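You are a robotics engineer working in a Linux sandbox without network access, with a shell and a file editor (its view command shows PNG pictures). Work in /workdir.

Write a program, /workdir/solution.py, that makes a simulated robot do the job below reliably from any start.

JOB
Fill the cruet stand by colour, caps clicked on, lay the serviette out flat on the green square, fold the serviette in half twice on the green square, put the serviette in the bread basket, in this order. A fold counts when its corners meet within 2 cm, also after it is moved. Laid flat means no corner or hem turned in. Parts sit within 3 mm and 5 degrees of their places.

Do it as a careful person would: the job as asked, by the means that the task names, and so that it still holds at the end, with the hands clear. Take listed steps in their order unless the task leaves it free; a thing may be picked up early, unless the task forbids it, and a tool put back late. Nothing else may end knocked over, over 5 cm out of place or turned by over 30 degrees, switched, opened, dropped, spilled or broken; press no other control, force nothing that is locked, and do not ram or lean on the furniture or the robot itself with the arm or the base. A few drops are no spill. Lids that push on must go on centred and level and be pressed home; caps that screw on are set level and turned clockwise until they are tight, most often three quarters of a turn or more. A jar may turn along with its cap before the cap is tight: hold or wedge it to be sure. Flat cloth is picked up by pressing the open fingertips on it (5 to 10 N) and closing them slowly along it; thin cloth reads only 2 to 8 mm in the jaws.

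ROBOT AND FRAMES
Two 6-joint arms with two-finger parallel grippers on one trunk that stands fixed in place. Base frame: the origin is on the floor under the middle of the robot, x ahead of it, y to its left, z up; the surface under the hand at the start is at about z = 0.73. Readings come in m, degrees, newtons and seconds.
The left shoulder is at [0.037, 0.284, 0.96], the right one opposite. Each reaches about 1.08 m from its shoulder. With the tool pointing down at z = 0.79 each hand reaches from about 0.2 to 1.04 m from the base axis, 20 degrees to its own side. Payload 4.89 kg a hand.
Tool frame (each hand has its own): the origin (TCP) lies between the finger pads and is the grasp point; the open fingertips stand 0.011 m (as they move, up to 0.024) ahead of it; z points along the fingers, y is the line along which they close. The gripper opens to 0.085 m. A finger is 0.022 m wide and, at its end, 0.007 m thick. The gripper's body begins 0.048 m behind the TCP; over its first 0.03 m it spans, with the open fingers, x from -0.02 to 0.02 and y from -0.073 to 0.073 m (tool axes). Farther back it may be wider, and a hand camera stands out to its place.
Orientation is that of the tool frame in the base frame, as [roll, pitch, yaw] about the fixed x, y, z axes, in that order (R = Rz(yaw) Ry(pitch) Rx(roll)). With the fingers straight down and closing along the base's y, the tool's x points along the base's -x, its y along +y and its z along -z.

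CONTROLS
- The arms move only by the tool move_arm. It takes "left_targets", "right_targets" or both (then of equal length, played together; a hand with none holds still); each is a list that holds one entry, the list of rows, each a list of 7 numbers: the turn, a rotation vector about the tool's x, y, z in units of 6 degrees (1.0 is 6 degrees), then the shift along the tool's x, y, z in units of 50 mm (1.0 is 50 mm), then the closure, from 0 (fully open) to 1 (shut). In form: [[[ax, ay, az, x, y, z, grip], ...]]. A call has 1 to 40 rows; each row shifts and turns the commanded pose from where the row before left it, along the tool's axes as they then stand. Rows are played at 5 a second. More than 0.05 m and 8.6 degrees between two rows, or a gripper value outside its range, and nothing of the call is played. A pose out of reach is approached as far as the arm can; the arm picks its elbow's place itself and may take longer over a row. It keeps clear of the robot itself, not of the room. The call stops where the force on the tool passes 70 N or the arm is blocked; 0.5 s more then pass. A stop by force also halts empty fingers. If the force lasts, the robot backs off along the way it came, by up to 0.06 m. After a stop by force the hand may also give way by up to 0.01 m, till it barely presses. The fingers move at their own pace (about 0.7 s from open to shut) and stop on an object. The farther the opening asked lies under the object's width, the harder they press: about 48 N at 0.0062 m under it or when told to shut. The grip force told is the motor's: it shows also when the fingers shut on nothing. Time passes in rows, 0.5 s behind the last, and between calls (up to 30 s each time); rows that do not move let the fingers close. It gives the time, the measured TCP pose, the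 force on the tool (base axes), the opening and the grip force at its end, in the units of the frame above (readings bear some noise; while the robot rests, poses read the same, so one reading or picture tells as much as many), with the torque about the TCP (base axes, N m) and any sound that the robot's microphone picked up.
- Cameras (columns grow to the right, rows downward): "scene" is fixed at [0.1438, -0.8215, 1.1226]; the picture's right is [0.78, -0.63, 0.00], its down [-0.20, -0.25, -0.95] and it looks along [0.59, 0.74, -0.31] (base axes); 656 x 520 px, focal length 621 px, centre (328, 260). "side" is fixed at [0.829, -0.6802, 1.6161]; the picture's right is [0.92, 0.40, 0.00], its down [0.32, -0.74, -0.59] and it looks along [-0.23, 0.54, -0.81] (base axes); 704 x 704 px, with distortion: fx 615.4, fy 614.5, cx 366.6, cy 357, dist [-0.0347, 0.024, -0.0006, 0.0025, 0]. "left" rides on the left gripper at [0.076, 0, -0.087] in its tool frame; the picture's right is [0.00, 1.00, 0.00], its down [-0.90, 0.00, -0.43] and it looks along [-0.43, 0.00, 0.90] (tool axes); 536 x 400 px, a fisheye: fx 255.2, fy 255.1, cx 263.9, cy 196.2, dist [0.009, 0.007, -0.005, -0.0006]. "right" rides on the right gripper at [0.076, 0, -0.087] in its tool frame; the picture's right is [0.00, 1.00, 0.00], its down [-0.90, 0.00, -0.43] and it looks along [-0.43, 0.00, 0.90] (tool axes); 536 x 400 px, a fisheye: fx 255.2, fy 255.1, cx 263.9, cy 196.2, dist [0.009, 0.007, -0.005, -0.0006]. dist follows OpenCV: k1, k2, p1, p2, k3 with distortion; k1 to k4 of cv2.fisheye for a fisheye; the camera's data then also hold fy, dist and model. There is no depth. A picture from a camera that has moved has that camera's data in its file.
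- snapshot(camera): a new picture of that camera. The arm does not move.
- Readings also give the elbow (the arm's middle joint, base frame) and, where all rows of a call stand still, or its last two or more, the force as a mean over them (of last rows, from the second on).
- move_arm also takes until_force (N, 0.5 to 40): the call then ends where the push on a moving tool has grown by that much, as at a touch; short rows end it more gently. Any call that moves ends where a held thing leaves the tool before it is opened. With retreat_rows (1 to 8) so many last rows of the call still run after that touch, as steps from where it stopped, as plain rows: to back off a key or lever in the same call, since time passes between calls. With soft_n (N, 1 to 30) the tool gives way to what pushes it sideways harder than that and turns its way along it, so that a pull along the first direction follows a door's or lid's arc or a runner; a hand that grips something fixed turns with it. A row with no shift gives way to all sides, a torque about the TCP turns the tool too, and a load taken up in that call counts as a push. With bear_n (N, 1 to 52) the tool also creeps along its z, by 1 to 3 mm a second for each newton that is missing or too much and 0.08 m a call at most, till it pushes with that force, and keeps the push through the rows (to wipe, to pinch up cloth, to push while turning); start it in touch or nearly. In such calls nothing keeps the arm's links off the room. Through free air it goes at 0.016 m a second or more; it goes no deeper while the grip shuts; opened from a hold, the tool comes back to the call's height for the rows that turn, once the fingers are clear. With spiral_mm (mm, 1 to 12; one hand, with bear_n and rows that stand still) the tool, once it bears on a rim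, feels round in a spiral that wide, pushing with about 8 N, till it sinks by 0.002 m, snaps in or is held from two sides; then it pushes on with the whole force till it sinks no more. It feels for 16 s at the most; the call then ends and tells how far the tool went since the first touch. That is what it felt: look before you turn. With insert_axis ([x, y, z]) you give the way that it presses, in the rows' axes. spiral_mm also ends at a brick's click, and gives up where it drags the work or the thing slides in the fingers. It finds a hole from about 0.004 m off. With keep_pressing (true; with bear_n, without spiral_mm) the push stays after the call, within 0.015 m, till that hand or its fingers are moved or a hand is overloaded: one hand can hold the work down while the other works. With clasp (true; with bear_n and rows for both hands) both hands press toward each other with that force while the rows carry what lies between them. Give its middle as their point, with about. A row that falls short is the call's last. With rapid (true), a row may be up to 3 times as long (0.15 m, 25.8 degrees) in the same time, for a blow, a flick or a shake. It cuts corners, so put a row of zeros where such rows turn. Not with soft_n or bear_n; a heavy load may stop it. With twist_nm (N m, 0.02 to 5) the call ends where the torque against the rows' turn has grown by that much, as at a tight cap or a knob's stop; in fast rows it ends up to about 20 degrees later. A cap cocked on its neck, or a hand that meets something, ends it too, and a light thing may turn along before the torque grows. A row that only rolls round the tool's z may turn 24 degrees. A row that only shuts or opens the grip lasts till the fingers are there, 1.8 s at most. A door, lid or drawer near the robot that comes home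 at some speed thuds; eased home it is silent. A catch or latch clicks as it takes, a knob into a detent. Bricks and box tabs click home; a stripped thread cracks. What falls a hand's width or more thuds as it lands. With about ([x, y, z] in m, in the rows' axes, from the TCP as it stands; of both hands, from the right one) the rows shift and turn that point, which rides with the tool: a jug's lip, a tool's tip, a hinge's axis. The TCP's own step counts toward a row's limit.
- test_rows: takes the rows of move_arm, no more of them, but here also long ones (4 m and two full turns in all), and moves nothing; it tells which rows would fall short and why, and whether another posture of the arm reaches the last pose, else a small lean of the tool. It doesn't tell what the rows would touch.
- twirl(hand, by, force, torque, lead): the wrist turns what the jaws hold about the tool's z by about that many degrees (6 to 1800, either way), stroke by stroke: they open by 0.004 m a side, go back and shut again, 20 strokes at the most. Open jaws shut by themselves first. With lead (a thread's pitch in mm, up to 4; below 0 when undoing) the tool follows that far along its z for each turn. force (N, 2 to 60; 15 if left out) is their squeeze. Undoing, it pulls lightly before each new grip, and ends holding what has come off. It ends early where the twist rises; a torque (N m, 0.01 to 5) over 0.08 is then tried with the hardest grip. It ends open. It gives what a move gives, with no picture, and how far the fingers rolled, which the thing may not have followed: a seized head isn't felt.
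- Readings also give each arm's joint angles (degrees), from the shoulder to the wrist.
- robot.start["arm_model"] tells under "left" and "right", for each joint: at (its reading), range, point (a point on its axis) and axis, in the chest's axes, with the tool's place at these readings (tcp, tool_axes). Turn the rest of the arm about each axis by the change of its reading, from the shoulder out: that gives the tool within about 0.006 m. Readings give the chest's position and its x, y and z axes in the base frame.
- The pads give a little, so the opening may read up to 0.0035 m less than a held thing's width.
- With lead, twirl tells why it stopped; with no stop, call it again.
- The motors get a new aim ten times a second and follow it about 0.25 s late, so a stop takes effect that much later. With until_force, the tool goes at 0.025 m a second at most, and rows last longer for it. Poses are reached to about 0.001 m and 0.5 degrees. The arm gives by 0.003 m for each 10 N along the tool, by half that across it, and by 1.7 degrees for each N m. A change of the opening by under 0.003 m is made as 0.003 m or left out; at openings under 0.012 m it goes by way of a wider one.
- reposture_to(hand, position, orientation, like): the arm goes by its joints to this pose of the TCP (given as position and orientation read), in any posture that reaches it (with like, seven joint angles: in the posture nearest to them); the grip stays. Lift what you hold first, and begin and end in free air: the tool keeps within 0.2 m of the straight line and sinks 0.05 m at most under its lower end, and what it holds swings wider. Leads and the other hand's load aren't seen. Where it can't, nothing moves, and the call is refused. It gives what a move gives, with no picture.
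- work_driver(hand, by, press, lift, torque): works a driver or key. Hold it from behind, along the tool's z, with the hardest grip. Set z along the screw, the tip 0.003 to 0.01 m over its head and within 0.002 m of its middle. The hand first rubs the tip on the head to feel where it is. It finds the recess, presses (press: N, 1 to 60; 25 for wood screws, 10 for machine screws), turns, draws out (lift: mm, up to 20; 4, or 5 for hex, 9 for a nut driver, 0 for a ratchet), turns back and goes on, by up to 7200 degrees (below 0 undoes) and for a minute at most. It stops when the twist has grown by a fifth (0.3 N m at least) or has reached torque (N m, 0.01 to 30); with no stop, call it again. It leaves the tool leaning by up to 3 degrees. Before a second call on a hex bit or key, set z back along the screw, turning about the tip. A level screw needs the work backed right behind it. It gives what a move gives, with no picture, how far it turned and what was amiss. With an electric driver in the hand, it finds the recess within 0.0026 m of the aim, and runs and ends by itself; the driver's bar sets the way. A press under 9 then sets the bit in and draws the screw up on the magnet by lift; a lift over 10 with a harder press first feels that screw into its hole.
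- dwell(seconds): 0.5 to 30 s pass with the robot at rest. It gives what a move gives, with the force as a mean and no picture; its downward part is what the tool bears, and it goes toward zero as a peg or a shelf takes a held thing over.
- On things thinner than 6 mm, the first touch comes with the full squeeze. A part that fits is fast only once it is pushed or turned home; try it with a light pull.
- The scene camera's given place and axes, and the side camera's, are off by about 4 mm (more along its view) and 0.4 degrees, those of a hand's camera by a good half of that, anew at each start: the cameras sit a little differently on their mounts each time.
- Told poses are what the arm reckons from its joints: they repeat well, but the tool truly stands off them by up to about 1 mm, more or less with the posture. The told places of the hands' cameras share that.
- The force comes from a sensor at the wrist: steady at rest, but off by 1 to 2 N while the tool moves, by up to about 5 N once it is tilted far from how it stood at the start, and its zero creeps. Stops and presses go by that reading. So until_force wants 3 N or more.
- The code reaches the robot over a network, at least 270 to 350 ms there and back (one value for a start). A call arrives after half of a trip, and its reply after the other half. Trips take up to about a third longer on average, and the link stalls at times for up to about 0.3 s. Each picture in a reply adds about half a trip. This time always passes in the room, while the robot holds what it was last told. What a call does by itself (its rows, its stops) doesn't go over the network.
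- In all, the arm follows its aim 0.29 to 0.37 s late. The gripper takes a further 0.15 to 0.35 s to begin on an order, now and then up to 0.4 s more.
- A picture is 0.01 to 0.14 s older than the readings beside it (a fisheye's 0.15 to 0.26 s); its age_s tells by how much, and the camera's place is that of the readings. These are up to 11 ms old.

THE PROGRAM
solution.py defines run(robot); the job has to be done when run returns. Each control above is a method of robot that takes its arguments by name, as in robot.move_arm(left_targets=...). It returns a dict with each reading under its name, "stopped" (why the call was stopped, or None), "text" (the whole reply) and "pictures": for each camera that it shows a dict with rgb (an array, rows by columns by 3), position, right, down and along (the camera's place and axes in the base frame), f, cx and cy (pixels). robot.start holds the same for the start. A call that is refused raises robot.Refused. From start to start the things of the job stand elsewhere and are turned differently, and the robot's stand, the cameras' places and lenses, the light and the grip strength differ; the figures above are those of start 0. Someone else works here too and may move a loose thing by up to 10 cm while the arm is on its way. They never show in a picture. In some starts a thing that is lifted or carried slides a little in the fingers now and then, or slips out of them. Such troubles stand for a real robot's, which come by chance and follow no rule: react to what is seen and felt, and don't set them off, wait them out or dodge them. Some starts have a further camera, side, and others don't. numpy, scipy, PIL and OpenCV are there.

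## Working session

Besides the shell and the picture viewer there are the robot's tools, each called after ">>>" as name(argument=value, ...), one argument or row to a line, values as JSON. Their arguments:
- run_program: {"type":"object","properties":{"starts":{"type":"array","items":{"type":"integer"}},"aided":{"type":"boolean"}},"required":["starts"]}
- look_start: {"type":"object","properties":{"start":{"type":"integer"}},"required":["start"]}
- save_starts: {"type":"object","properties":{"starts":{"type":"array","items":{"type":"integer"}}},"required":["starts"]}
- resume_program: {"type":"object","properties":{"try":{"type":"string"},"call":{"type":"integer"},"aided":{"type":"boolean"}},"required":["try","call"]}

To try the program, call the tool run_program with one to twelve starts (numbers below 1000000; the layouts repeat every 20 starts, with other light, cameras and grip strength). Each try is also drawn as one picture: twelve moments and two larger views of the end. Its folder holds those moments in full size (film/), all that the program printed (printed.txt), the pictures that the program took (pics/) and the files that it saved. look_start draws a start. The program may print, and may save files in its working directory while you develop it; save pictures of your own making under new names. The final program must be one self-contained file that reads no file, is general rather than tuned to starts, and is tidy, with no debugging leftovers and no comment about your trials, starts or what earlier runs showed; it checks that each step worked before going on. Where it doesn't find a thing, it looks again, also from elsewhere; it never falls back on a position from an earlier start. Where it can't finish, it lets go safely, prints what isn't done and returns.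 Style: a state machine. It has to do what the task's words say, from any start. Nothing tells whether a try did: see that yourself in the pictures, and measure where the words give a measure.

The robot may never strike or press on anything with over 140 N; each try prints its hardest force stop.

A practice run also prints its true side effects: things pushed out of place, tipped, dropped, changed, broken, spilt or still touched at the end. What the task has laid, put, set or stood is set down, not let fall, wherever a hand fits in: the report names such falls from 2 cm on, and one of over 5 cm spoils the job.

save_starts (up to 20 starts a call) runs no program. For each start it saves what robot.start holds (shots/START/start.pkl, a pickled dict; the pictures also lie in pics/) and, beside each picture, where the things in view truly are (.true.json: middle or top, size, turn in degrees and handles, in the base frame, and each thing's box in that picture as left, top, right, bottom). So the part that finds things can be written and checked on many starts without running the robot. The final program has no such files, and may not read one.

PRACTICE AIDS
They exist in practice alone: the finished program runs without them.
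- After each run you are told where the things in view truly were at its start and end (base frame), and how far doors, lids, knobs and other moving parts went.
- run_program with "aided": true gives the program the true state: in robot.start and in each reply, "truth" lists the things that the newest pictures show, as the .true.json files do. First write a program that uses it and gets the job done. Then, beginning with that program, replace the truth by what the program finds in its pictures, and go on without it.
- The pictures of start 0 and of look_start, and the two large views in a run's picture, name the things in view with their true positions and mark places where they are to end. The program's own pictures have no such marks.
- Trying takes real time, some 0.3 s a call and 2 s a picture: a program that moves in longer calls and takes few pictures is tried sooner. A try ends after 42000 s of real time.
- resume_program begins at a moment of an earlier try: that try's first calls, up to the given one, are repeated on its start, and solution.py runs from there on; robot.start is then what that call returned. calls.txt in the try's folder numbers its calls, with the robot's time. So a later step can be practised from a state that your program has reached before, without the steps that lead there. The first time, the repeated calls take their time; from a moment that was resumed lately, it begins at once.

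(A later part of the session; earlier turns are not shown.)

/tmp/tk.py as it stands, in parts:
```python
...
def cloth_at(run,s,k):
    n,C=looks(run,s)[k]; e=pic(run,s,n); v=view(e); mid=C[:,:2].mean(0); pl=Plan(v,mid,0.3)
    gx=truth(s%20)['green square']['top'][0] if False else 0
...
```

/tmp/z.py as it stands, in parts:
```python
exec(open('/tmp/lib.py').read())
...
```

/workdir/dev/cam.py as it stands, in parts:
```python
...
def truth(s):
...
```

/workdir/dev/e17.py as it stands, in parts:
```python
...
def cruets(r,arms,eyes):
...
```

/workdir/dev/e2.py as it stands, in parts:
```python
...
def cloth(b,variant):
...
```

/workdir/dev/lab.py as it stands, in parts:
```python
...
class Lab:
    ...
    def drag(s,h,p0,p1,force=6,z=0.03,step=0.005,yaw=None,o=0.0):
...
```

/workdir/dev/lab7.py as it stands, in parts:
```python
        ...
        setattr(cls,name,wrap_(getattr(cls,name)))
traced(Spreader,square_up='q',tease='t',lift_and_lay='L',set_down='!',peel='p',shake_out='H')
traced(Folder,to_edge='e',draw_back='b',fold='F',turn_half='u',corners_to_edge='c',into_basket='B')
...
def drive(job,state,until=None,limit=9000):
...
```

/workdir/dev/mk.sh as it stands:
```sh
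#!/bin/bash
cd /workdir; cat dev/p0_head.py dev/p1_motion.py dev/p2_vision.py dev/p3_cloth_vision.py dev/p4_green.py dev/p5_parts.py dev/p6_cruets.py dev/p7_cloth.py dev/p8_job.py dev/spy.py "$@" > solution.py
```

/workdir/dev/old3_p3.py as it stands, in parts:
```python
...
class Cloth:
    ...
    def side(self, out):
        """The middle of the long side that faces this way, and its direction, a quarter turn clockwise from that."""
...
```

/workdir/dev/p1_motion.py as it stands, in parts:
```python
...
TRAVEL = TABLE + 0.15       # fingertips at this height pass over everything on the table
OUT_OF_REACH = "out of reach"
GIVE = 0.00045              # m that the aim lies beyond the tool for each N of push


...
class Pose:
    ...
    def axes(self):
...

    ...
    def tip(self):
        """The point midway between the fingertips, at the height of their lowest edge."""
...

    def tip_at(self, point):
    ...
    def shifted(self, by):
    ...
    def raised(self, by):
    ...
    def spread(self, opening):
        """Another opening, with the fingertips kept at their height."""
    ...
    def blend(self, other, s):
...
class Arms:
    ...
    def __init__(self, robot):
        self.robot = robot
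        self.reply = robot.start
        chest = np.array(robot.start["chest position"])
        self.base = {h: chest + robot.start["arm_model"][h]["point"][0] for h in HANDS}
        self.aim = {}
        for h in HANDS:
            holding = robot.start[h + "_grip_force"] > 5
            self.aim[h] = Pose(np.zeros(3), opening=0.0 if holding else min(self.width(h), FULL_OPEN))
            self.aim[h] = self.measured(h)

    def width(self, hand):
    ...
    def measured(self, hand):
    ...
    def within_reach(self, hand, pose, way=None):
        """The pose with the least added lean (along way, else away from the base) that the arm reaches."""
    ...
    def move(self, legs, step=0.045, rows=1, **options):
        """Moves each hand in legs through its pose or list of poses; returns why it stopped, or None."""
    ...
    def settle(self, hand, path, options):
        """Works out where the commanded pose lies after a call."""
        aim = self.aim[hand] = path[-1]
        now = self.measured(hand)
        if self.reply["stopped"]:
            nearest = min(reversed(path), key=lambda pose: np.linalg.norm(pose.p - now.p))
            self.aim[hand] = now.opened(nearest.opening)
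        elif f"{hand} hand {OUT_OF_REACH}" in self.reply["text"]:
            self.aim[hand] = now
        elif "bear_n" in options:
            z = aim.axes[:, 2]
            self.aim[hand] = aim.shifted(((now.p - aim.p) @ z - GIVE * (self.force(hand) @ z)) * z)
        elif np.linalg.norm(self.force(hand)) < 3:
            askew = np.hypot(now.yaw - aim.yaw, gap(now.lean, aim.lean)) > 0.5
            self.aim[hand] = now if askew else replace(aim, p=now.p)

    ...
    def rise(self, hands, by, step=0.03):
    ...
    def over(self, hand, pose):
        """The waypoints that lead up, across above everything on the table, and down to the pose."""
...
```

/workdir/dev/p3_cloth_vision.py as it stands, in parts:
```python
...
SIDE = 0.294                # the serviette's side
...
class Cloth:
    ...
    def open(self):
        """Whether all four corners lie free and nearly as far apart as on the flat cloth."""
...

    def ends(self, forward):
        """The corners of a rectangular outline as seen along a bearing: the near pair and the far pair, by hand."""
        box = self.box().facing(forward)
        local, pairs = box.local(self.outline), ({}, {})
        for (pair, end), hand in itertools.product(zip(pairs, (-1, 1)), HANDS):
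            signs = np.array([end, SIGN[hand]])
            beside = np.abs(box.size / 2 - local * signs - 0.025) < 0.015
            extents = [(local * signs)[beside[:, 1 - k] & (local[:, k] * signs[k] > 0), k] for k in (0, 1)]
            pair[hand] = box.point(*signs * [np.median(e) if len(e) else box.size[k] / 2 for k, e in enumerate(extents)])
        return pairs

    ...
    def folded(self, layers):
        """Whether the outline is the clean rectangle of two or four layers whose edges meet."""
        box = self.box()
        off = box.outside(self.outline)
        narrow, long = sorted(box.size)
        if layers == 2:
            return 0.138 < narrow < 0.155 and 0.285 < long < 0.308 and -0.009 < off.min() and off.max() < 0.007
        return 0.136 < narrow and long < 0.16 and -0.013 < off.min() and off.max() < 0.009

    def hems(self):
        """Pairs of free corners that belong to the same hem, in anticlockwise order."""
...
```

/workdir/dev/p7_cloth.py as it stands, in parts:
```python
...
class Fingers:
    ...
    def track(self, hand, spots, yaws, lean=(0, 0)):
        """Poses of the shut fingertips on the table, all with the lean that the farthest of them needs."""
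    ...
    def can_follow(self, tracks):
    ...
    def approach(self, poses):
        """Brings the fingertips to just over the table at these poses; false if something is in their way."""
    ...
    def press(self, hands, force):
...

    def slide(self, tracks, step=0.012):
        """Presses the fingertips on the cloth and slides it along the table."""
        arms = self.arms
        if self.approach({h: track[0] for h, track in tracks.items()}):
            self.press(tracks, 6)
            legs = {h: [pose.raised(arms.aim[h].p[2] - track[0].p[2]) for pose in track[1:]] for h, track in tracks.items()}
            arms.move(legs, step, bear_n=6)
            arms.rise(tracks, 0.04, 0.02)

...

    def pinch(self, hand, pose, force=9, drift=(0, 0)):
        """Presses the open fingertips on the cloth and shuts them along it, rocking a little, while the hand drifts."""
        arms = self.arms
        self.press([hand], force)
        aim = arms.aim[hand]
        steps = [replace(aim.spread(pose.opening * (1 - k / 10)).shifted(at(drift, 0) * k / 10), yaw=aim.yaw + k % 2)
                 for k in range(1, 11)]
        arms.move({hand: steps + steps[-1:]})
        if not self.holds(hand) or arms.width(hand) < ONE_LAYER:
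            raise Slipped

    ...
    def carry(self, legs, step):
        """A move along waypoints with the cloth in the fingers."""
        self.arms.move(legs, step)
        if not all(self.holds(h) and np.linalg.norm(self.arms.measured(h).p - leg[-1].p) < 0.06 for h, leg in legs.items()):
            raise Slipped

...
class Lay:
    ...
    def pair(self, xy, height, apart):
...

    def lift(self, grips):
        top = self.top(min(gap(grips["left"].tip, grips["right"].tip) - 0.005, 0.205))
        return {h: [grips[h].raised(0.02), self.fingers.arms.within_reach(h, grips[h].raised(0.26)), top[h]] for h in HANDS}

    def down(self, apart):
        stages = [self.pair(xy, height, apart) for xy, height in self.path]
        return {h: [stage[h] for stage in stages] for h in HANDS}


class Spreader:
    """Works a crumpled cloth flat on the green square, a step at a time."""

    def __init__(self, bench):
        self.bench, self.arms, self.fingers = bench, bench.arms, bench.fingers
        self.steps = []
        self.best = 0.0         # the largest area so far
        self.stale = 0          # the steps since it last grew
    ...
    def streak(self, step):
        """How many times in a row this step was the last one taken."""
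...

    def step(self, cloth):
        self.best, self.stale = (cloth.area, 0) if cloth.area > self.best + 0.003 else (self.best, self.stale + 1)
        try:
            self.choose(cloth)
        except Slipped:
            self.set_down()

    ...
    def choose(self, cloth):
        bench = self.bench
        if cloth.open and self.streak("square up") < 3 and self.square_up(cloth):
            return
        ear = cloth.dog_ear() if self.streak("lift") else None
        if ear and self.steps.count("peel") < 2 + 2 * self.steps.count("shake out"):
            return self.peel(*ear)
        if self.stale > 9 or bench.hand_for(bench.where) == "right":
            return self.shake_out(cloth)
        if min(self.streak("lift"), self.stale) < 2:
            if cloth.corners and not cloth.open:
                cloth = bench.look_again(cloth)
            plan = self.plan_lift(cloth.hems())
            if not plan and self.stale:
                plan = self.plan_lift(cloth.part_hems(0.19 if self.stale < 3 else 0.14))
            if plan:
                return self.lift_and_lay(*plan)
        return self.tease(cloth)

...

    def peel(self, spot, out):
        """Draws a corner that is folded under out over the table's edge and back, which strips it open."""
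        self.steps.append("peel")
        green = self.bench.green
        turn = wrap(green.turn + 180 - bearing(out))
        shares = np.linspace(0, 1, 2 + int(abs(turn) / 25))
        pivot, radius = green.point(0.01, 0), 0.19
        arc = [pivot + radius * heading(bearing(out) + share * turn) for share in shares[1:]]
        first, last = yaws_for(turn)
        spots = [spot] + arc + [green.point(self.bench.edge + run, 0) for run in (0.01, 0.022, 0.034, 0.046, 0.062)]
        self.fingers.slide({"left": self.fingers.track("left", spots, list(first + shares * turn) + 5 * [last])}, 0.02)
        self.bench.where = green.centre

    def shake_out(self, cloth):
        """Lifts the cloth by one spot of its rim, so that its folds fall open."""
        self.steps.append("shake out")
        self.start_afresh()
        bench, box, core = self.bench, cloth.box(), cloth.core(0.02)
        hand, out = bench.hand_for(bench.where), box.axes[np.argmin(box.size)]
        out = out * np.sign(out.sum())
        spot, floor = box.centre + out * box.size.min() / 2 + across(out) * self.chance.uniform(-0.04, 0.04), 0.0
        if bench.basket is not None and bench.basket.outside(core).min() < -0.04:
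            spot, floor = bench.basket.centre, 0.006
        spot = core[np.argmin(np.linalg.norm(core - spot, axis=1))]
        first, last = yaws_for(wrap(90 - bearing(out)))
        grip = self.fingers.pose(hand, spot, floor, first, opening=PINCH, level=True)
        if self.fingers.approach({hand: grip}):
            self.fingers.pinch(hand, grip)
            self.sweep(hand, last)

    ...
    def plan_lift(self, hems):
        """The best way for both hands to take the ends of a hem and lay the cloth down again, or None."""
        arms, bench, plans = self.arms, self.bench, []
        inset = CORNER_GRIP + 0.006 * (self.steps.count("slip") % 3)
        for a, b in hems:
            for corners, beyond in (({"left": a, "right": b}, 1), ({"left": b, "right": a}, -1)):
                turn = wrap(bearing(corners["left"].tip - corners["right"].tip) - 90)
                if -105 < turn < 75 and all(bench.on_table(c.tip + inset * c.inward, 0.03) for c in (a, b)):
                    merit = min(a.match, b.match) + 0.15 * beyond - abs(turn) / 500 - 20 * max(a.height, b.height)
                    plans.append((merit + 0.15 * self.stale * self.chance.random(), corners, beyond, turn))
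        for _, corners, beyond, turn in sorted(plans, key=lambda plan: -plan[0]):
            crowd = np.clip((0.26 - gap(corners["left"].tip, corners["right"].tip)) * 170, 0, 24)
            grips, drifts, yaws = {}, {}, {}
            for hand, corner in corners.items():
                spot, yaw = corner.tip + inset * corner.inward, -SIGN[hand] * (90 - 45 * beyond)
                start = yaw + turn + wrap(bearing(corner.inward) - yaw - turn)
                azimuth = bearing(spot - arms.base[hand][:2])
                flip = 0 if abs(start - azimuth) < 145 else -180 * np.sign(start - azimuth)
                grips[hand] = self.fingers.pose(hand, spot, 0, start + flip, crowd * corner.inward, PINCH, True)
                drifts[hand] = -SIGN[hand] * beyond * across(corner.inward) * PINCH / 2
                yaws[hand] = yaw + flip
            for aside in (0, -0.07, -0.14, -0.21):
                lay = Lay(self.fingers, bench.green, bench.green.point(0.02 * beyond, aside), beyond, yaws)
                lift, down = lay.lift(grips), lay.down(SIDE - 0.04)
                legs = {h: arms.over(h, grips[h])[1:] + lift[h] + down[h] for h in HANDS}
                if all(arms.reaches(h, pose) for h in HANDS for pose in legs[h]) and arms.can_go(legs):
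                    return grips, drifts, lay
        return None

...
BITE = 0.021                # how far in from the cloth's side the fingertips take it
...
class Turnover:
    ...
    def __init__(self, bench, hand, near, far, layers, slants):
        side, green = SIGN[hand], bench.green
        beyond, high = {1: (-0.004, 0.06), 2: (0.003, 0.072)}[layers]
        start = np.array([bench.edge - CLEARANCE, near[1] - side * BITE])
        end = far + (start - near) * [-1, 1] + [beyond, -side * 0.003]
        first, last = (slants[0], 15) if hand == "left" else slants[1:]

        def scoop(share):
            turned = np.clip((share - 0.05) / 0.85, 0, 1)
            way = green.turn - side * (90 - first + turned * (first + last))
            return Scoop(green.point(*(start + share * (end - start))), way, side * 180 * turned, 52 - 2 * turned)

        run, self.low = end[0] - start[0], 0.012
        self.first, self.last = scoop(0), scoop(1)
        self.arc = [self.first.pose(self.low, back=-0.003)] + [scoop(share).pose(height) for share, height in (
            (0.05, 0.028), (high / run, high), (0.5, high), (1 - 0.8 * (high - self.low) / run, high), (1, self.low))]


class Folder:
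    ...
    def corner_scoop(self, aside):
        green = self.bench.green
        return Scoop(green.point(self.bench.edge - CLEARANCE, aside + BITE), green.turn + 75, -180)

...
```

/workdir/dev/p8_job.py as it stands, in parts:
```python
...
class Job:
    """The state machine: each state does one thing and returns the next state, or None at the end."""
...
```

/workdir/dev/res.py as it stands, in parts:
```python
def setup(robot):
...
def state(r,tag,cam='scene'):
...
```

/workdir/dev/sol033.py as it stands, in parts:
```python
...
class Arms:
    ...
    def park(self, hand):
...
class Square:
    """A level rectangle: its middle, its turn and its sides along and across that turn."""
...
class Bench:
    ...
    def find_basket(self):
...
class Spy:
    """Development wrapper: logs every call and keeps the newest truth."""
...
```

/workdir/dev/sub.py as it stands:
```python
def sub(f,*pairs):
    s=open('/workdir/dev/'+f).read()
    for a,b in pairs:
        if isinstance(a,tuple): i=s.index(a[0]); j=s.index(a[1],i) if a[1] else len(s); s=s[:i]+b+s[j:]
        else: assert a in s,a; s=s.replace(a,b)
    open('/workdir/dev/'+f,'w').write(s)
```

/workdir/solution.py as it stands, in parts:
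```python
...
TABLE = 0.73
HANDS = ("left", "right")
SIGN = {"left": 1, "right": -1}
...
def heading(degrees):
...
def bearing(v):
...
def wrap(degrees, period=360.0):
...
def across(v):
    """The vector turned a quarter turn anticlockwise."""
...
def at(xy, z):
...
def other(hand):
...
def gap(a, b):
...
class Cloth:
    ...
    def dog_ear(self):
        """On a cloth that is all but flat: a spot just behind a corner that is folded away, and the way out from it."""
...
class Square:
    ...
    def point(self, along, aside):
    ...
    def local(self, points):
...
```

```bash
cd /workdir; cp dev/p7_cloth.py dev/p7_033.py; python3 - <<'E'
import sys; sys.path.insert(0,'dev')
from sub import sub
sub('p3_cloth_vision.py',("off.max() < 0.007\n","off.max() < 0.01\n"),
 ('''    def ends(self, forward):''','''    def rim(self, way, depth):
        """The last place so far inside the outline on the line from the cloth's middle along way."""
        core = self.core(depth) - self.centre
        return self.centre + core[np.argmax(core @ way - 3 * np.abs(core @ across(way)))]

    def ends(self, forward):'''))
sub('p1_motion.py',
 ("        self.aim = {}\n","        self.aim = {}\n        self.emptied = set()        # hands that a held thing has left since they were last opened\n"),
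 ("""        now = self.measured(hand)
        if self.reply["stopped"]:
""","""        now = self.measured(hand)
        if f"({hand} hand): {LOST}" in (self.reply["stopped"] or ""):
            self.emptied.add(hand)
        elif path[0].opening > 0.001:
            self.emptied.discard(hand)
        if self.reply["stopped"]:
"""),
 ('OUT_OF_REACH = "out of reach"\n','OUT_OF_REACH = "out of reach"\nLOST = "the held thing left the tool"\n'))
sub('p7_cloth.py',
 (("    def slide(self, tracks","    def pinch("),'''    def drag(self, tracks, step=0.012):
        """Presses the fingertips on the cloth and slides it along the table; false if they didn't get there."""
        arms = self.arms
        if not self.approach({h: track[0] for h, track in tracks.items()}):
            return False
        self.press(tracks, 6)
        legs = {h: [pose.raised(arms.aim[h].p[2] - track[0].p[2]) for pose in track[1:]] for h, track in tracks.items()}
        return not arms.move(legs, step, bear_n=6)

    def slide(self, tracks, step=0.012):
        self.drag(tracks, step)
        self.arms.rise(tracks, 0.04, 0.02)

    def holds(self, hand):
        return self.arms.aim[hand].opening < 0.001 and 0.0005 < self.arms.width(hand) < 0.02 and hand not in self.arms.emptied

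'''),
 ("""        self.arms.move(legs, step)
        if not all(self.holds""","""        if self.arms.move(legs, step) == OUT_OF_REACH:
            self.arms.move({h: leg[-1] for h, leg in legs.items()}, step)
        if not all(self.holds"""),
 (("    def lift(self, grips):","    def down(self"),'''    def lift(self, grips):
        """From the grips up to the top, while the hem turns about its middle."""
        top = self.top(min(gap(grips["left"].tip, grips["right"].tip) - 0.005, 0.205))
        first, last = ((pair["left"].tip - pair["right"].tip)[:2] / 2 for pair in (grips, top))
        legs = {h: [grips[h].raised(0.02)] for h in HANDS}
        for share in (0.15, 0.4, 0.7, 1):
            poses = {h: grips[h].blend(top[h], share) for h in HANDS}
            middle = (poses["left"].tip + poses["right"].tip)[:2] / 2
            half = np.interp(share, (0, 1), np.linalg.norm([first, last], axis=1)) * heading(
                bearing(first) + share * wrap(bearing(last) - bearing(first)))
            z = np.interp(share ** 0.6, (0, 1), (TABLE, top["left"].tip[2]))
            for h, pose in poses.items():
                legs[h].append(self.fingers.arms.within_reach(h, pose.tip_at(at(middle + SIGN[h] * half, z))))
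        return legs

'''),
 ("""                lift, down = lay.lift(grips), lay.down(SIDE - 0.04)
                legs = {h: arms.over(h, grips[h])[1:] + lift[h] + down[h] for h in HANDS}
""","""                pinched = {h: grips[h].spread(0).shifted(at(drifts[h], -0.005)) for h in HANDS}
                lift, down = lay.lift(pinched), lay.down(SIDE - 0.04)
                legs = {h: arms.over(h, grips[h].raised(-0.01))[1:] + [pinched[h]] + lift[h] + down[h] for h in HANDS}
"""),
 ("{1: (-0.004, 0.06), 2: (0.003, 0.072)}","{1: (-0.003, 0.06), 2: (-0.011, 0.072)}"),
 ("aside + BITE), green.turn + 75","aside + BITE + 0.006), green.turn + 75"),
 (("    def peel(self","    def shake_out("),'''    def pick_tuck(self, cloth):
        """The turned-in corner or hem to open next, if the cloth is flat enough for that."""
        tucks, strips = list(cloth.tucks()), self.since("lift", "tease", "shake out").count("strip")
        if cloth.area < 0.8 * SIDE ** 2 or strips >= 4 or self.streak("spin") >= 2 or max(t.depth for t in tucks) > 0.065:
            return None
        if any(tuck.hides_corner for tuck in tucks):
            return min((tuck for tuck in tucks if tuck.hides_corner), key=lambda tuck: abs(self.to_robot(tuck)))
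        tucks = [tuck for tuck in tucks if tuck.depth > max(t.depth for t in tucks) - 0.01]
        return sorted(tucks, key=lambda tuck: abs(self.to_robot(tuck)))[-(strips % 2 and not self.streak("spin"))]

    def to_robot(self, tuck):
        """The turn that points a tuck at the table's near edge."""
        return wrap(self.bench.green.turn + 180 - bearing(tuck.out))

    def spin(self, cloth, turn):
        """Turns the cloth about its middle, with a fingertip on either side."""
        green, shares = self.bench.green, np.linspace(0, 1, 8)
        way = green.turn + 90 - turn / 2
        radius = min(0.14, *(gap(cloth.rim(SIGN[h] * heading(way), 0.025), cloth.centre) for h in HANDS))
        offsets = np.array([(radius + 0.002 * share) * heading(way + share * turn) for share in shares])
        for aside in (-0.1, -0.15, -0.05, -0.2):
            goal = green.point(0.01, aside)
            middles = cloth.centre + np.outer(shares, goal - cloth.centre)
            tracks = {h: self.fingers.track(h, middles + SIGN[h] * offsets, (shares - 0.5) * turn - 15 * SIGN[h]) for h in HANDS}
            if self.fingers.can_follow(tracks):
                self.steps.append("spin")
                self.fingers.slide(tracks)
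                self.bench.where = goal
                return True
        return False

    def strip(self, cloth, tuck):
        """Slides a tuck out over the table's edge and back under a hovering fingertip, so that the edge strips it open."""
        arms, fingers, green, edge = self.arms, self.fingers, self.bench.green, self.bench.edge
        core, turn, shares = cloth.core(0.016), self.to_robot(tuck), np.linspace(0, 1, 5)
        behind = tuck.foot - (np.clip(tuck.depth, 0.02, 0.04) + 0.014) * tuck.out
        lead, tail = core[np.argmin(np.linalg.norm(core - behind, axis=1))], cloth.rim(-tuck.out, 0.025)
        overhang = (tuck.foot - lead) @ tuck.out - 0.011
        pull = at((2 * overhang + 0.025) * green.axes[0], 0)
        turned = lambda v, by: np.linalg.norm(v) * heading(bearing(v) + by)
        for aside, front in itertools.product((-0.1, -0.15, -0.05, -0.2, 0), HANDS[::1 if turn > 0 else -1]):
            goal = green.point(edge - overhang, aside) - turned(tuck.foot - cloth.centre, turn) * (green.axes[0] != 0) * 1.0
            goal = green.point(green.local(goal)[0], aside)
            tracks = {h: fingers.track(h, [cloth.centre + s * (goal - cloth.centre) + turned(spot - cloth.centre, s * turn)
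                                           for s in shares], green.turn + (shares - 1) * turn)
                      for h, spot in ((front, lead), (other(front), tail))}
            hover = [fingers.pose(front, goal + turned(spot - cloth.centre, turn), 0.0045, green.turn)
                     for spot in (lead, tuck.foot - 0.008 * tuck.out)]
            if fingers.can_follow({front: tracks[front] + [hover[1], hover[1].shifted(pull)],
                                   other(front): tracks[other(front)] + [tracks[other(front)][-1].shifted(by) for by in (0, pull)]}):
                break
        else:
            return False
        self.steps.append("strip")
        if fingers.drag(tracks):
            arms.move({front: hover}, 0.008)
            arms.move({h: arms.aim[h].shifted(pull) for h in HANDS}, 0.006)
            arms.move({front: arms.aim[front].shifted(at(-0.008 * green.axes[0], 0))})
            fingers.press([front], 8)
        arms.rise(HANDS, 0.04, 0.02)
        self.bench.where = goal + pull[:2]
        return True

'''),
 ("""        ear = cloth.dog_ear() if self.streak("lift") else None
        if ear and self.steps.count("peel") < 2 + 2 * self.steps.count("shake out"):
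            return self.peel(*ear)
        if self.stale > 9 or""","""        flattest = cloth.area > 0.93 * SIDE ** 2
        tuck = self.pick_tuck(cloth) if flattest or not self.streak("tease") or not any(cloth.hems()) else None
        if tuck and (self.strip(cloth, tuck) if abs(self.to_robot(tuck)) < 60
                     else self.spin(cloth, np.clip(1.1 * self.to_robot(tuck), -100, 100))):
            return
        if self.stale > (20 if self.best > 0.8 * SIDE ** 2 else 9) or"""),
 ("            if not plan and self.stale:\n","            if not plan and self.stale and cloth.area < 0.8 * SIDE ** 2:\n"),
 ("    def step(self, cloth):",'''    def since(self, *steps):
        """The steps taken since the last of these."""
        return list(itertools.takewhile(lambda step: step not in steps, reversed(self.steps)))

    def step(self, cloth):'''),
)
sub('p7_cloth.py',("""            goal = green.point(edge - overhang, aside) - turned(tuck.foot - cloth.centre, turn) * (green.axes[0] != 0) * 1.0
            goal = green.point(green.local(goal)[0], aside)
""","""            goal = green.point(edge - overhang + (tuck.foot - cloth.centre) @ tuck.out, aside)
"""))
sub('lab7.py',("peel='p'","strip='p',spin='o'"))
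E
cat > dev/e27.py <<'E'
def run(robot):
    r,job=setup(robot); b,S,arms,F=job.bench,job.spreader,job.arms,job.bench.fingers
    state(r,'start',None); S.steps.append('lift'); job.cruets.missing=lambda:[]
    res=drive(job,job.check_cloth,until=job.bring_to_edge,limit=1500)
    state(r,'end'); print(res,''.join(STORY),round(time.time()-r.t0))
E
dev/mk.sh dev/lab7.py dev/mounts.py dev/res.py dev/e27.py; python3 -c "
import ast;ast.parse(open('solution.py').read())"; sed -n 80,200p dev/fake2.py; cat dev/fake.py | head -60
```

```text
"""Kinematic stand-in for catching coding errors before a real try."""
import sys; sys.path.insert(0,'/workdir/dev'); sys.path.insert(0,'/workdir')
from cam import *
from scipy.spatial.transform import Rotation as Rot
class Fake:
    class Refused(Exception): pass
    def __init__(s,k):
        s.start=start(k); s.start['truth']=list(truth(k).values()); s.rep=dict(s.start); s.k=k
        s.T={h:(np.array(s.start[h+'_position']),Rot.from_euler('xyz',s.start[h+'_orientation'],degrees=True).as_matrix()) for h in('left','right')}
    def move_arm(s,**k):
        s.rep=dict(s.rep,stopped=None,text='')
        for h in('left','right'):
            if h+'_targets' in k:
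                rows=k[h+'_targets'][0]; assert 1<=len(rows)<=40; p,R=s.T[h]
                for r in rows:
                    assert np.linalg.norm(r[:3])*6<=8.6*(3 if k.get("rapid") else 1) and np.linalg.norm(r[3:6])<=(3 if k.get("rapid") else 1) and 0<=r[6]<=1,r
                    p=p+R@np.array(r[3:6])*0.05; R=R@Rot.from_rotvec(np.array(r[:3])*6,degrees=True).as_matrix()
                s.T[h]=(p,R); s.rep[h+'_position']=p.round(4).tolist(); s.rep[h+'_orientation']=Rot.from_matrix(R).as_euler('xyz',degrees=True).tolist(); s.rep[h+'_grip_width']=max(0.085*(1-r[6]),0.0016)
        return s.rep
    def snapshot(s,camera): return dict(s.rep,pictures={camera:s.start['pictures'][camera]},text='')
    def test_rows(s,**k): return dict(s.rep,text='')
```

```bash
cd /workdir; cat > /tmp/dry.py <<'E'
import os,sys; sys.path.insert(0,'/workdir/dev'); sys.path.insert(0,'/workdir'); os.makedirs('/tmp/w',exist_ok=True); os.chdir('/tmp/w')
exec(open('/tmp/tk.py').read().split("if __name__=='__main__':\n  ims")[0])
from fake import Fake
exec(''.join(open('/workdir/dev/'+f).read() for f in('p6_cruets.py','p7_cloth.py','p8_job.py')))
class F2(Fake):
    def move_arm(s,**k):
        r=super().move_arm(**k)
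        for h in HANDS: r[h+'_ft_force']=[0,0,k.get('bear_n',0)]
        if V: print('   ',{h:np.round(r[h+'_position'],3).tolist()+[round(r[h+'_orientation'][2])] for h in HANDS if h+'_targets' in k},k.get('bear_n',''))
        return r
V=len(sys.argv)>1
for s,k in ((178,6),(178,8),(169,5),(174,9),(174,11),(176,10),(172,13),(168,2)):
    job=Job(F2(s%20)); b=job.bench; b.green=Square(truth(s%20)['green square']['top'][:2],0,(0.38,0.38)); b.edge=-0.23
    cl,C=cloth_at('033',s,k); b.where=cl.centre; b.look_again=lambda c:c; job.spreader.steps=['lift']+['square up']*3
    job.spreader.step(cl); print(s,k,b.green.centre,job.spreader.steps[4:],b.where.round(3))
E
python3 /tmp/dry.py; python3 /tmp/dry.py v | head -32
```

```text
178 6 [0.6  0.35] ['strip'] [0.612 0.25 ]
178 8 [0.6  0.35] ['strip'] [0.604 0.25 ]
169 5 [0.65 0.2 ] ['spin'] [0.66 0.1 ]
174 9 [0.65 0.25] ['spin'] [0.66 0.15]
174 11 [0.65 0.25] ['spin'] [0.66 0.15]
176 10 [0.6 0.2] ['spin'] [0.61 0.1 ]
172 13 [0.7  0.25] ['strip'] [0.707 0.15 ]
168 2 [0.6 0.3] ['lift'] [0.58 0.3 ]
    {'left': [0.5, 0.38, 0.784, 141], 'right': [0.716, 0.174, 0.784, 141]} 
    {'left': [0.5, 0.38, 0.758, 141], 'right': [0.716, 0.174, 0.758, 141]} 
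    {'left': [0.5, 0.38, 0.758, 141], 'right': [0.716, 0.174, 0.758, 141]} 6
    {'left': [0.381, 0.274, 0.758, 180], 'right': [0.678, 0.25, 0.758, 180]} 6
    {'left': [0.344, 0.274, 0.761, 180]} 
    {'left': [0.437, 0.274, 0.761, 180], 'right': [0.771, 0.25, 0.758, 180]} 
    {'left': [0.429, 0.274, 0.761, 180]} 
    {'left': [0.429, 0.274, 0.761, 180]} 8
    {'left': [0.429, 0.274, 0.801, 180], 'right': [0.766, 0.246, 0.801, 179]} 
178 6 [0.6  0.35] ['strip'] [0.612 0.25 ]
    {'left': [0.736, 0.424, 0.784, -153], 'right': [0.495, 0.255, 0.784, -153]} 
    {'left': [0.736, 0.424, 0.758, -153], 'right': [0.495, 0.255, 0.758, -153]} 
    {'left': [0.736, 0.424, 0.758, -153], 'right': [0.495, 0.255, 0.758, -153]} 6
    {'left': [0.672, 0.25, 0.758, 180], 'right': [0.381, 0.208, 0.758, 180]} 6
    {'right': [0.353, 0.207, 0.761, 180]} 
    {'left': [0.748, 0.25, 0.758, 180], 'right': [0.428, 0.207, 0.761, 180]} 
    {'right': [0.42, 0.207, 0.761, 180]} 
    {'right': [0.42, 0.207, 0.761, 180]} 8
    {'left': [0.748, 0.25, 0.798, 180], 'right': [0.42, 0.207, 0.801, 180]} 
178 8 [0.6  0.35] ['strip'] [0.604 0.25 ]
    {'left': [0.556, 0.296, 0.784, -145], 'right': [0.77, 0.116, 0.784, -115]} 
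    {'left': [0.556, 0.296, 0.758, -145], 'right': [0.77, 0.116, 0.758, -115]} 
    {'left': [0.556, 0.296, 0.758, -145], 'right': [0.77, 0.116, 0.758, -115]} 6
    {'left': [0.769, 0.191, 0.758, 115], 'right': [0.551, 0.009, 0.758, 145]} 6
    {'left': [0.769, 0.191, 0.798, 115], 'right': [0.551, 0.009, 0.798, 145]} 
169 5 [0.65 0.2 ] ['spin'] [0.66 0.1 ]
    {'left': [0.54, 0.342, 0.784, -145], 'right': [0.755, 0.162, 0.784, -115]} 
    {'left': [0.54, 0.342, 0.758, -145], 'right': [0.755, 0.162, 0.758, -115]} 
    {'left': [0.54, 0.342, 0.758, -145], 'right': [0.755, 0.162, 0.758, -115]} 6
    {'left': [0.769, 0.241, 0.758, 115], 'right': [0.551, 0.059, 0.758, 145]} 6
    {'left': [0.769, 0.241, 0.798, 115], 'right': [0.551, 0.059, 0.798, 145]} 
174 9 [0.65 0.25] ['spin'] [0.66 0.15]
```

>>> resume_program(
  try="033_start178",
  call=207,
  aided=true,
)

```text
start 178: the program ran to its end; ended at 561 s after 45 calls; force stops 0; side effects: none; picture: runs/044_start178/film.png
truly, at the start (base frame, m): cruet stand middle [0.586, -0.313, 0.742], turned -97.0 degrees; oil cruet middle [0.47, -0.45, 0.78], turned -58.0 degrees; vinegar cruet middle [0.419, -0.154, 0.78], turned 76.0 degrees; salt cruet middle [0.481, -0.242, 0.757], turned -83.0 degrees; pepper cruet middle [0.481, -0.309, 0.757], turned -92.0 degrees; oil cap middle [0.411, -0.315, 0.739], turned -37.0 degrees; vinegar cap middle [0.493, -0.359, 0.739], turned 61.0 degrees; salt cap middle [0.392, -0.414, 0.739], turned 79.0 degrees; pepper cap middle [0.415, -0.244, 0.739], turned 114.0 degrees; serviette middle [0.571, -0.003, 0.746], its own corners [[0.594, 0.06, 0.731], [0.504, 0.034, 0.733], [0.533, -0.123, 0.731], [0.647, 0.004, 0.731]], 31% lying open; green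 square top [0.6, 0.35, 0.73], turned -90.0 degrees; basket top [0.753, -0.32, 0.734], turned -90.0 degrees; bread basket middle [0.753, -0.32, 0.75], turned -90.0 degrees
truly, at the end (base frame, m): cruet stand middle [0.587, -0.313, 0.742], turned -97.0 degrees; oil cruet middle [0.599, -0.221, 0.788], turned -55.0 degrees; vinegar cruet middle [0.591, -0.286, 0.788], turned 79.0 degrees; salt cruet middle [0.583, -0.349, 0.765], turned -81.0 degrees; pepper cruet middle [0.576, -0.409, 0.765], turned -89.0 degrees; oil cap middle [0.599, -0.221, 0.838], turned -94.0 degrees; vinegar cap middle [0.591, -0.286, 0.838], turned 65.0 degrees; salt cap middle [0.583, -0.349, 0.793], turned 43.0 degrees; pepper cap middle [0.576, -0.409, 0.793], turned -23.0 degrees; serviette middle [0.596, 0.354, 0.731], its own corners [[0.742, 0.504, 0.736], [0.449, 0.493, 0.731], [0.453, 0.203, 0.731], [0.741, 0.212, 0.731]], 97% lying open; green square top [0.6, 0.35, 0.73], turned -90.0 degrees; basket top [0.753, -0.32, 0.734], turned -90.0 degrees; bread basket middle [0.753, -0.32, 0.75], turned -90.0 degrees
start #1 [[738,426,737],[479,390,731],[445,127,731],[737,133,731]] [293, 262, 265, 292] 419 364
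end #45 [[742,504,736],[449,493,731],[453,203,731],[741,212,731]] [292, 293, 290, 288] 417 405
ok pqq 638
```

```bash
cd /workdir; cat > dev/e28.py <<'E'
def run(robot):
    r=Spy(robot); job=Job(r); job.cruets.missing=lambda:[]
    res=drive(job,job.survey,until=job.find_stand); job.bench.find_basket(); res=drive(job,job.check_cloth,limit=LIMIT)
    if res=='ok':
        for h in HANDS: job.arms.park(h)
    t=r.truth.get('serviette'); C=np.array(t['own_corners'])
    print(res,'layers',job.layers,'spread',round(max(np.linalg.norm(a-b) for a in C for b in C)*1e3),''.join(STORY),round(r.clock),round(time.time()-r.t0))
LIMIT=4800
E
dev/mk.sh dev/lab7.py dev/e28.py
```

```text
(no output)
```

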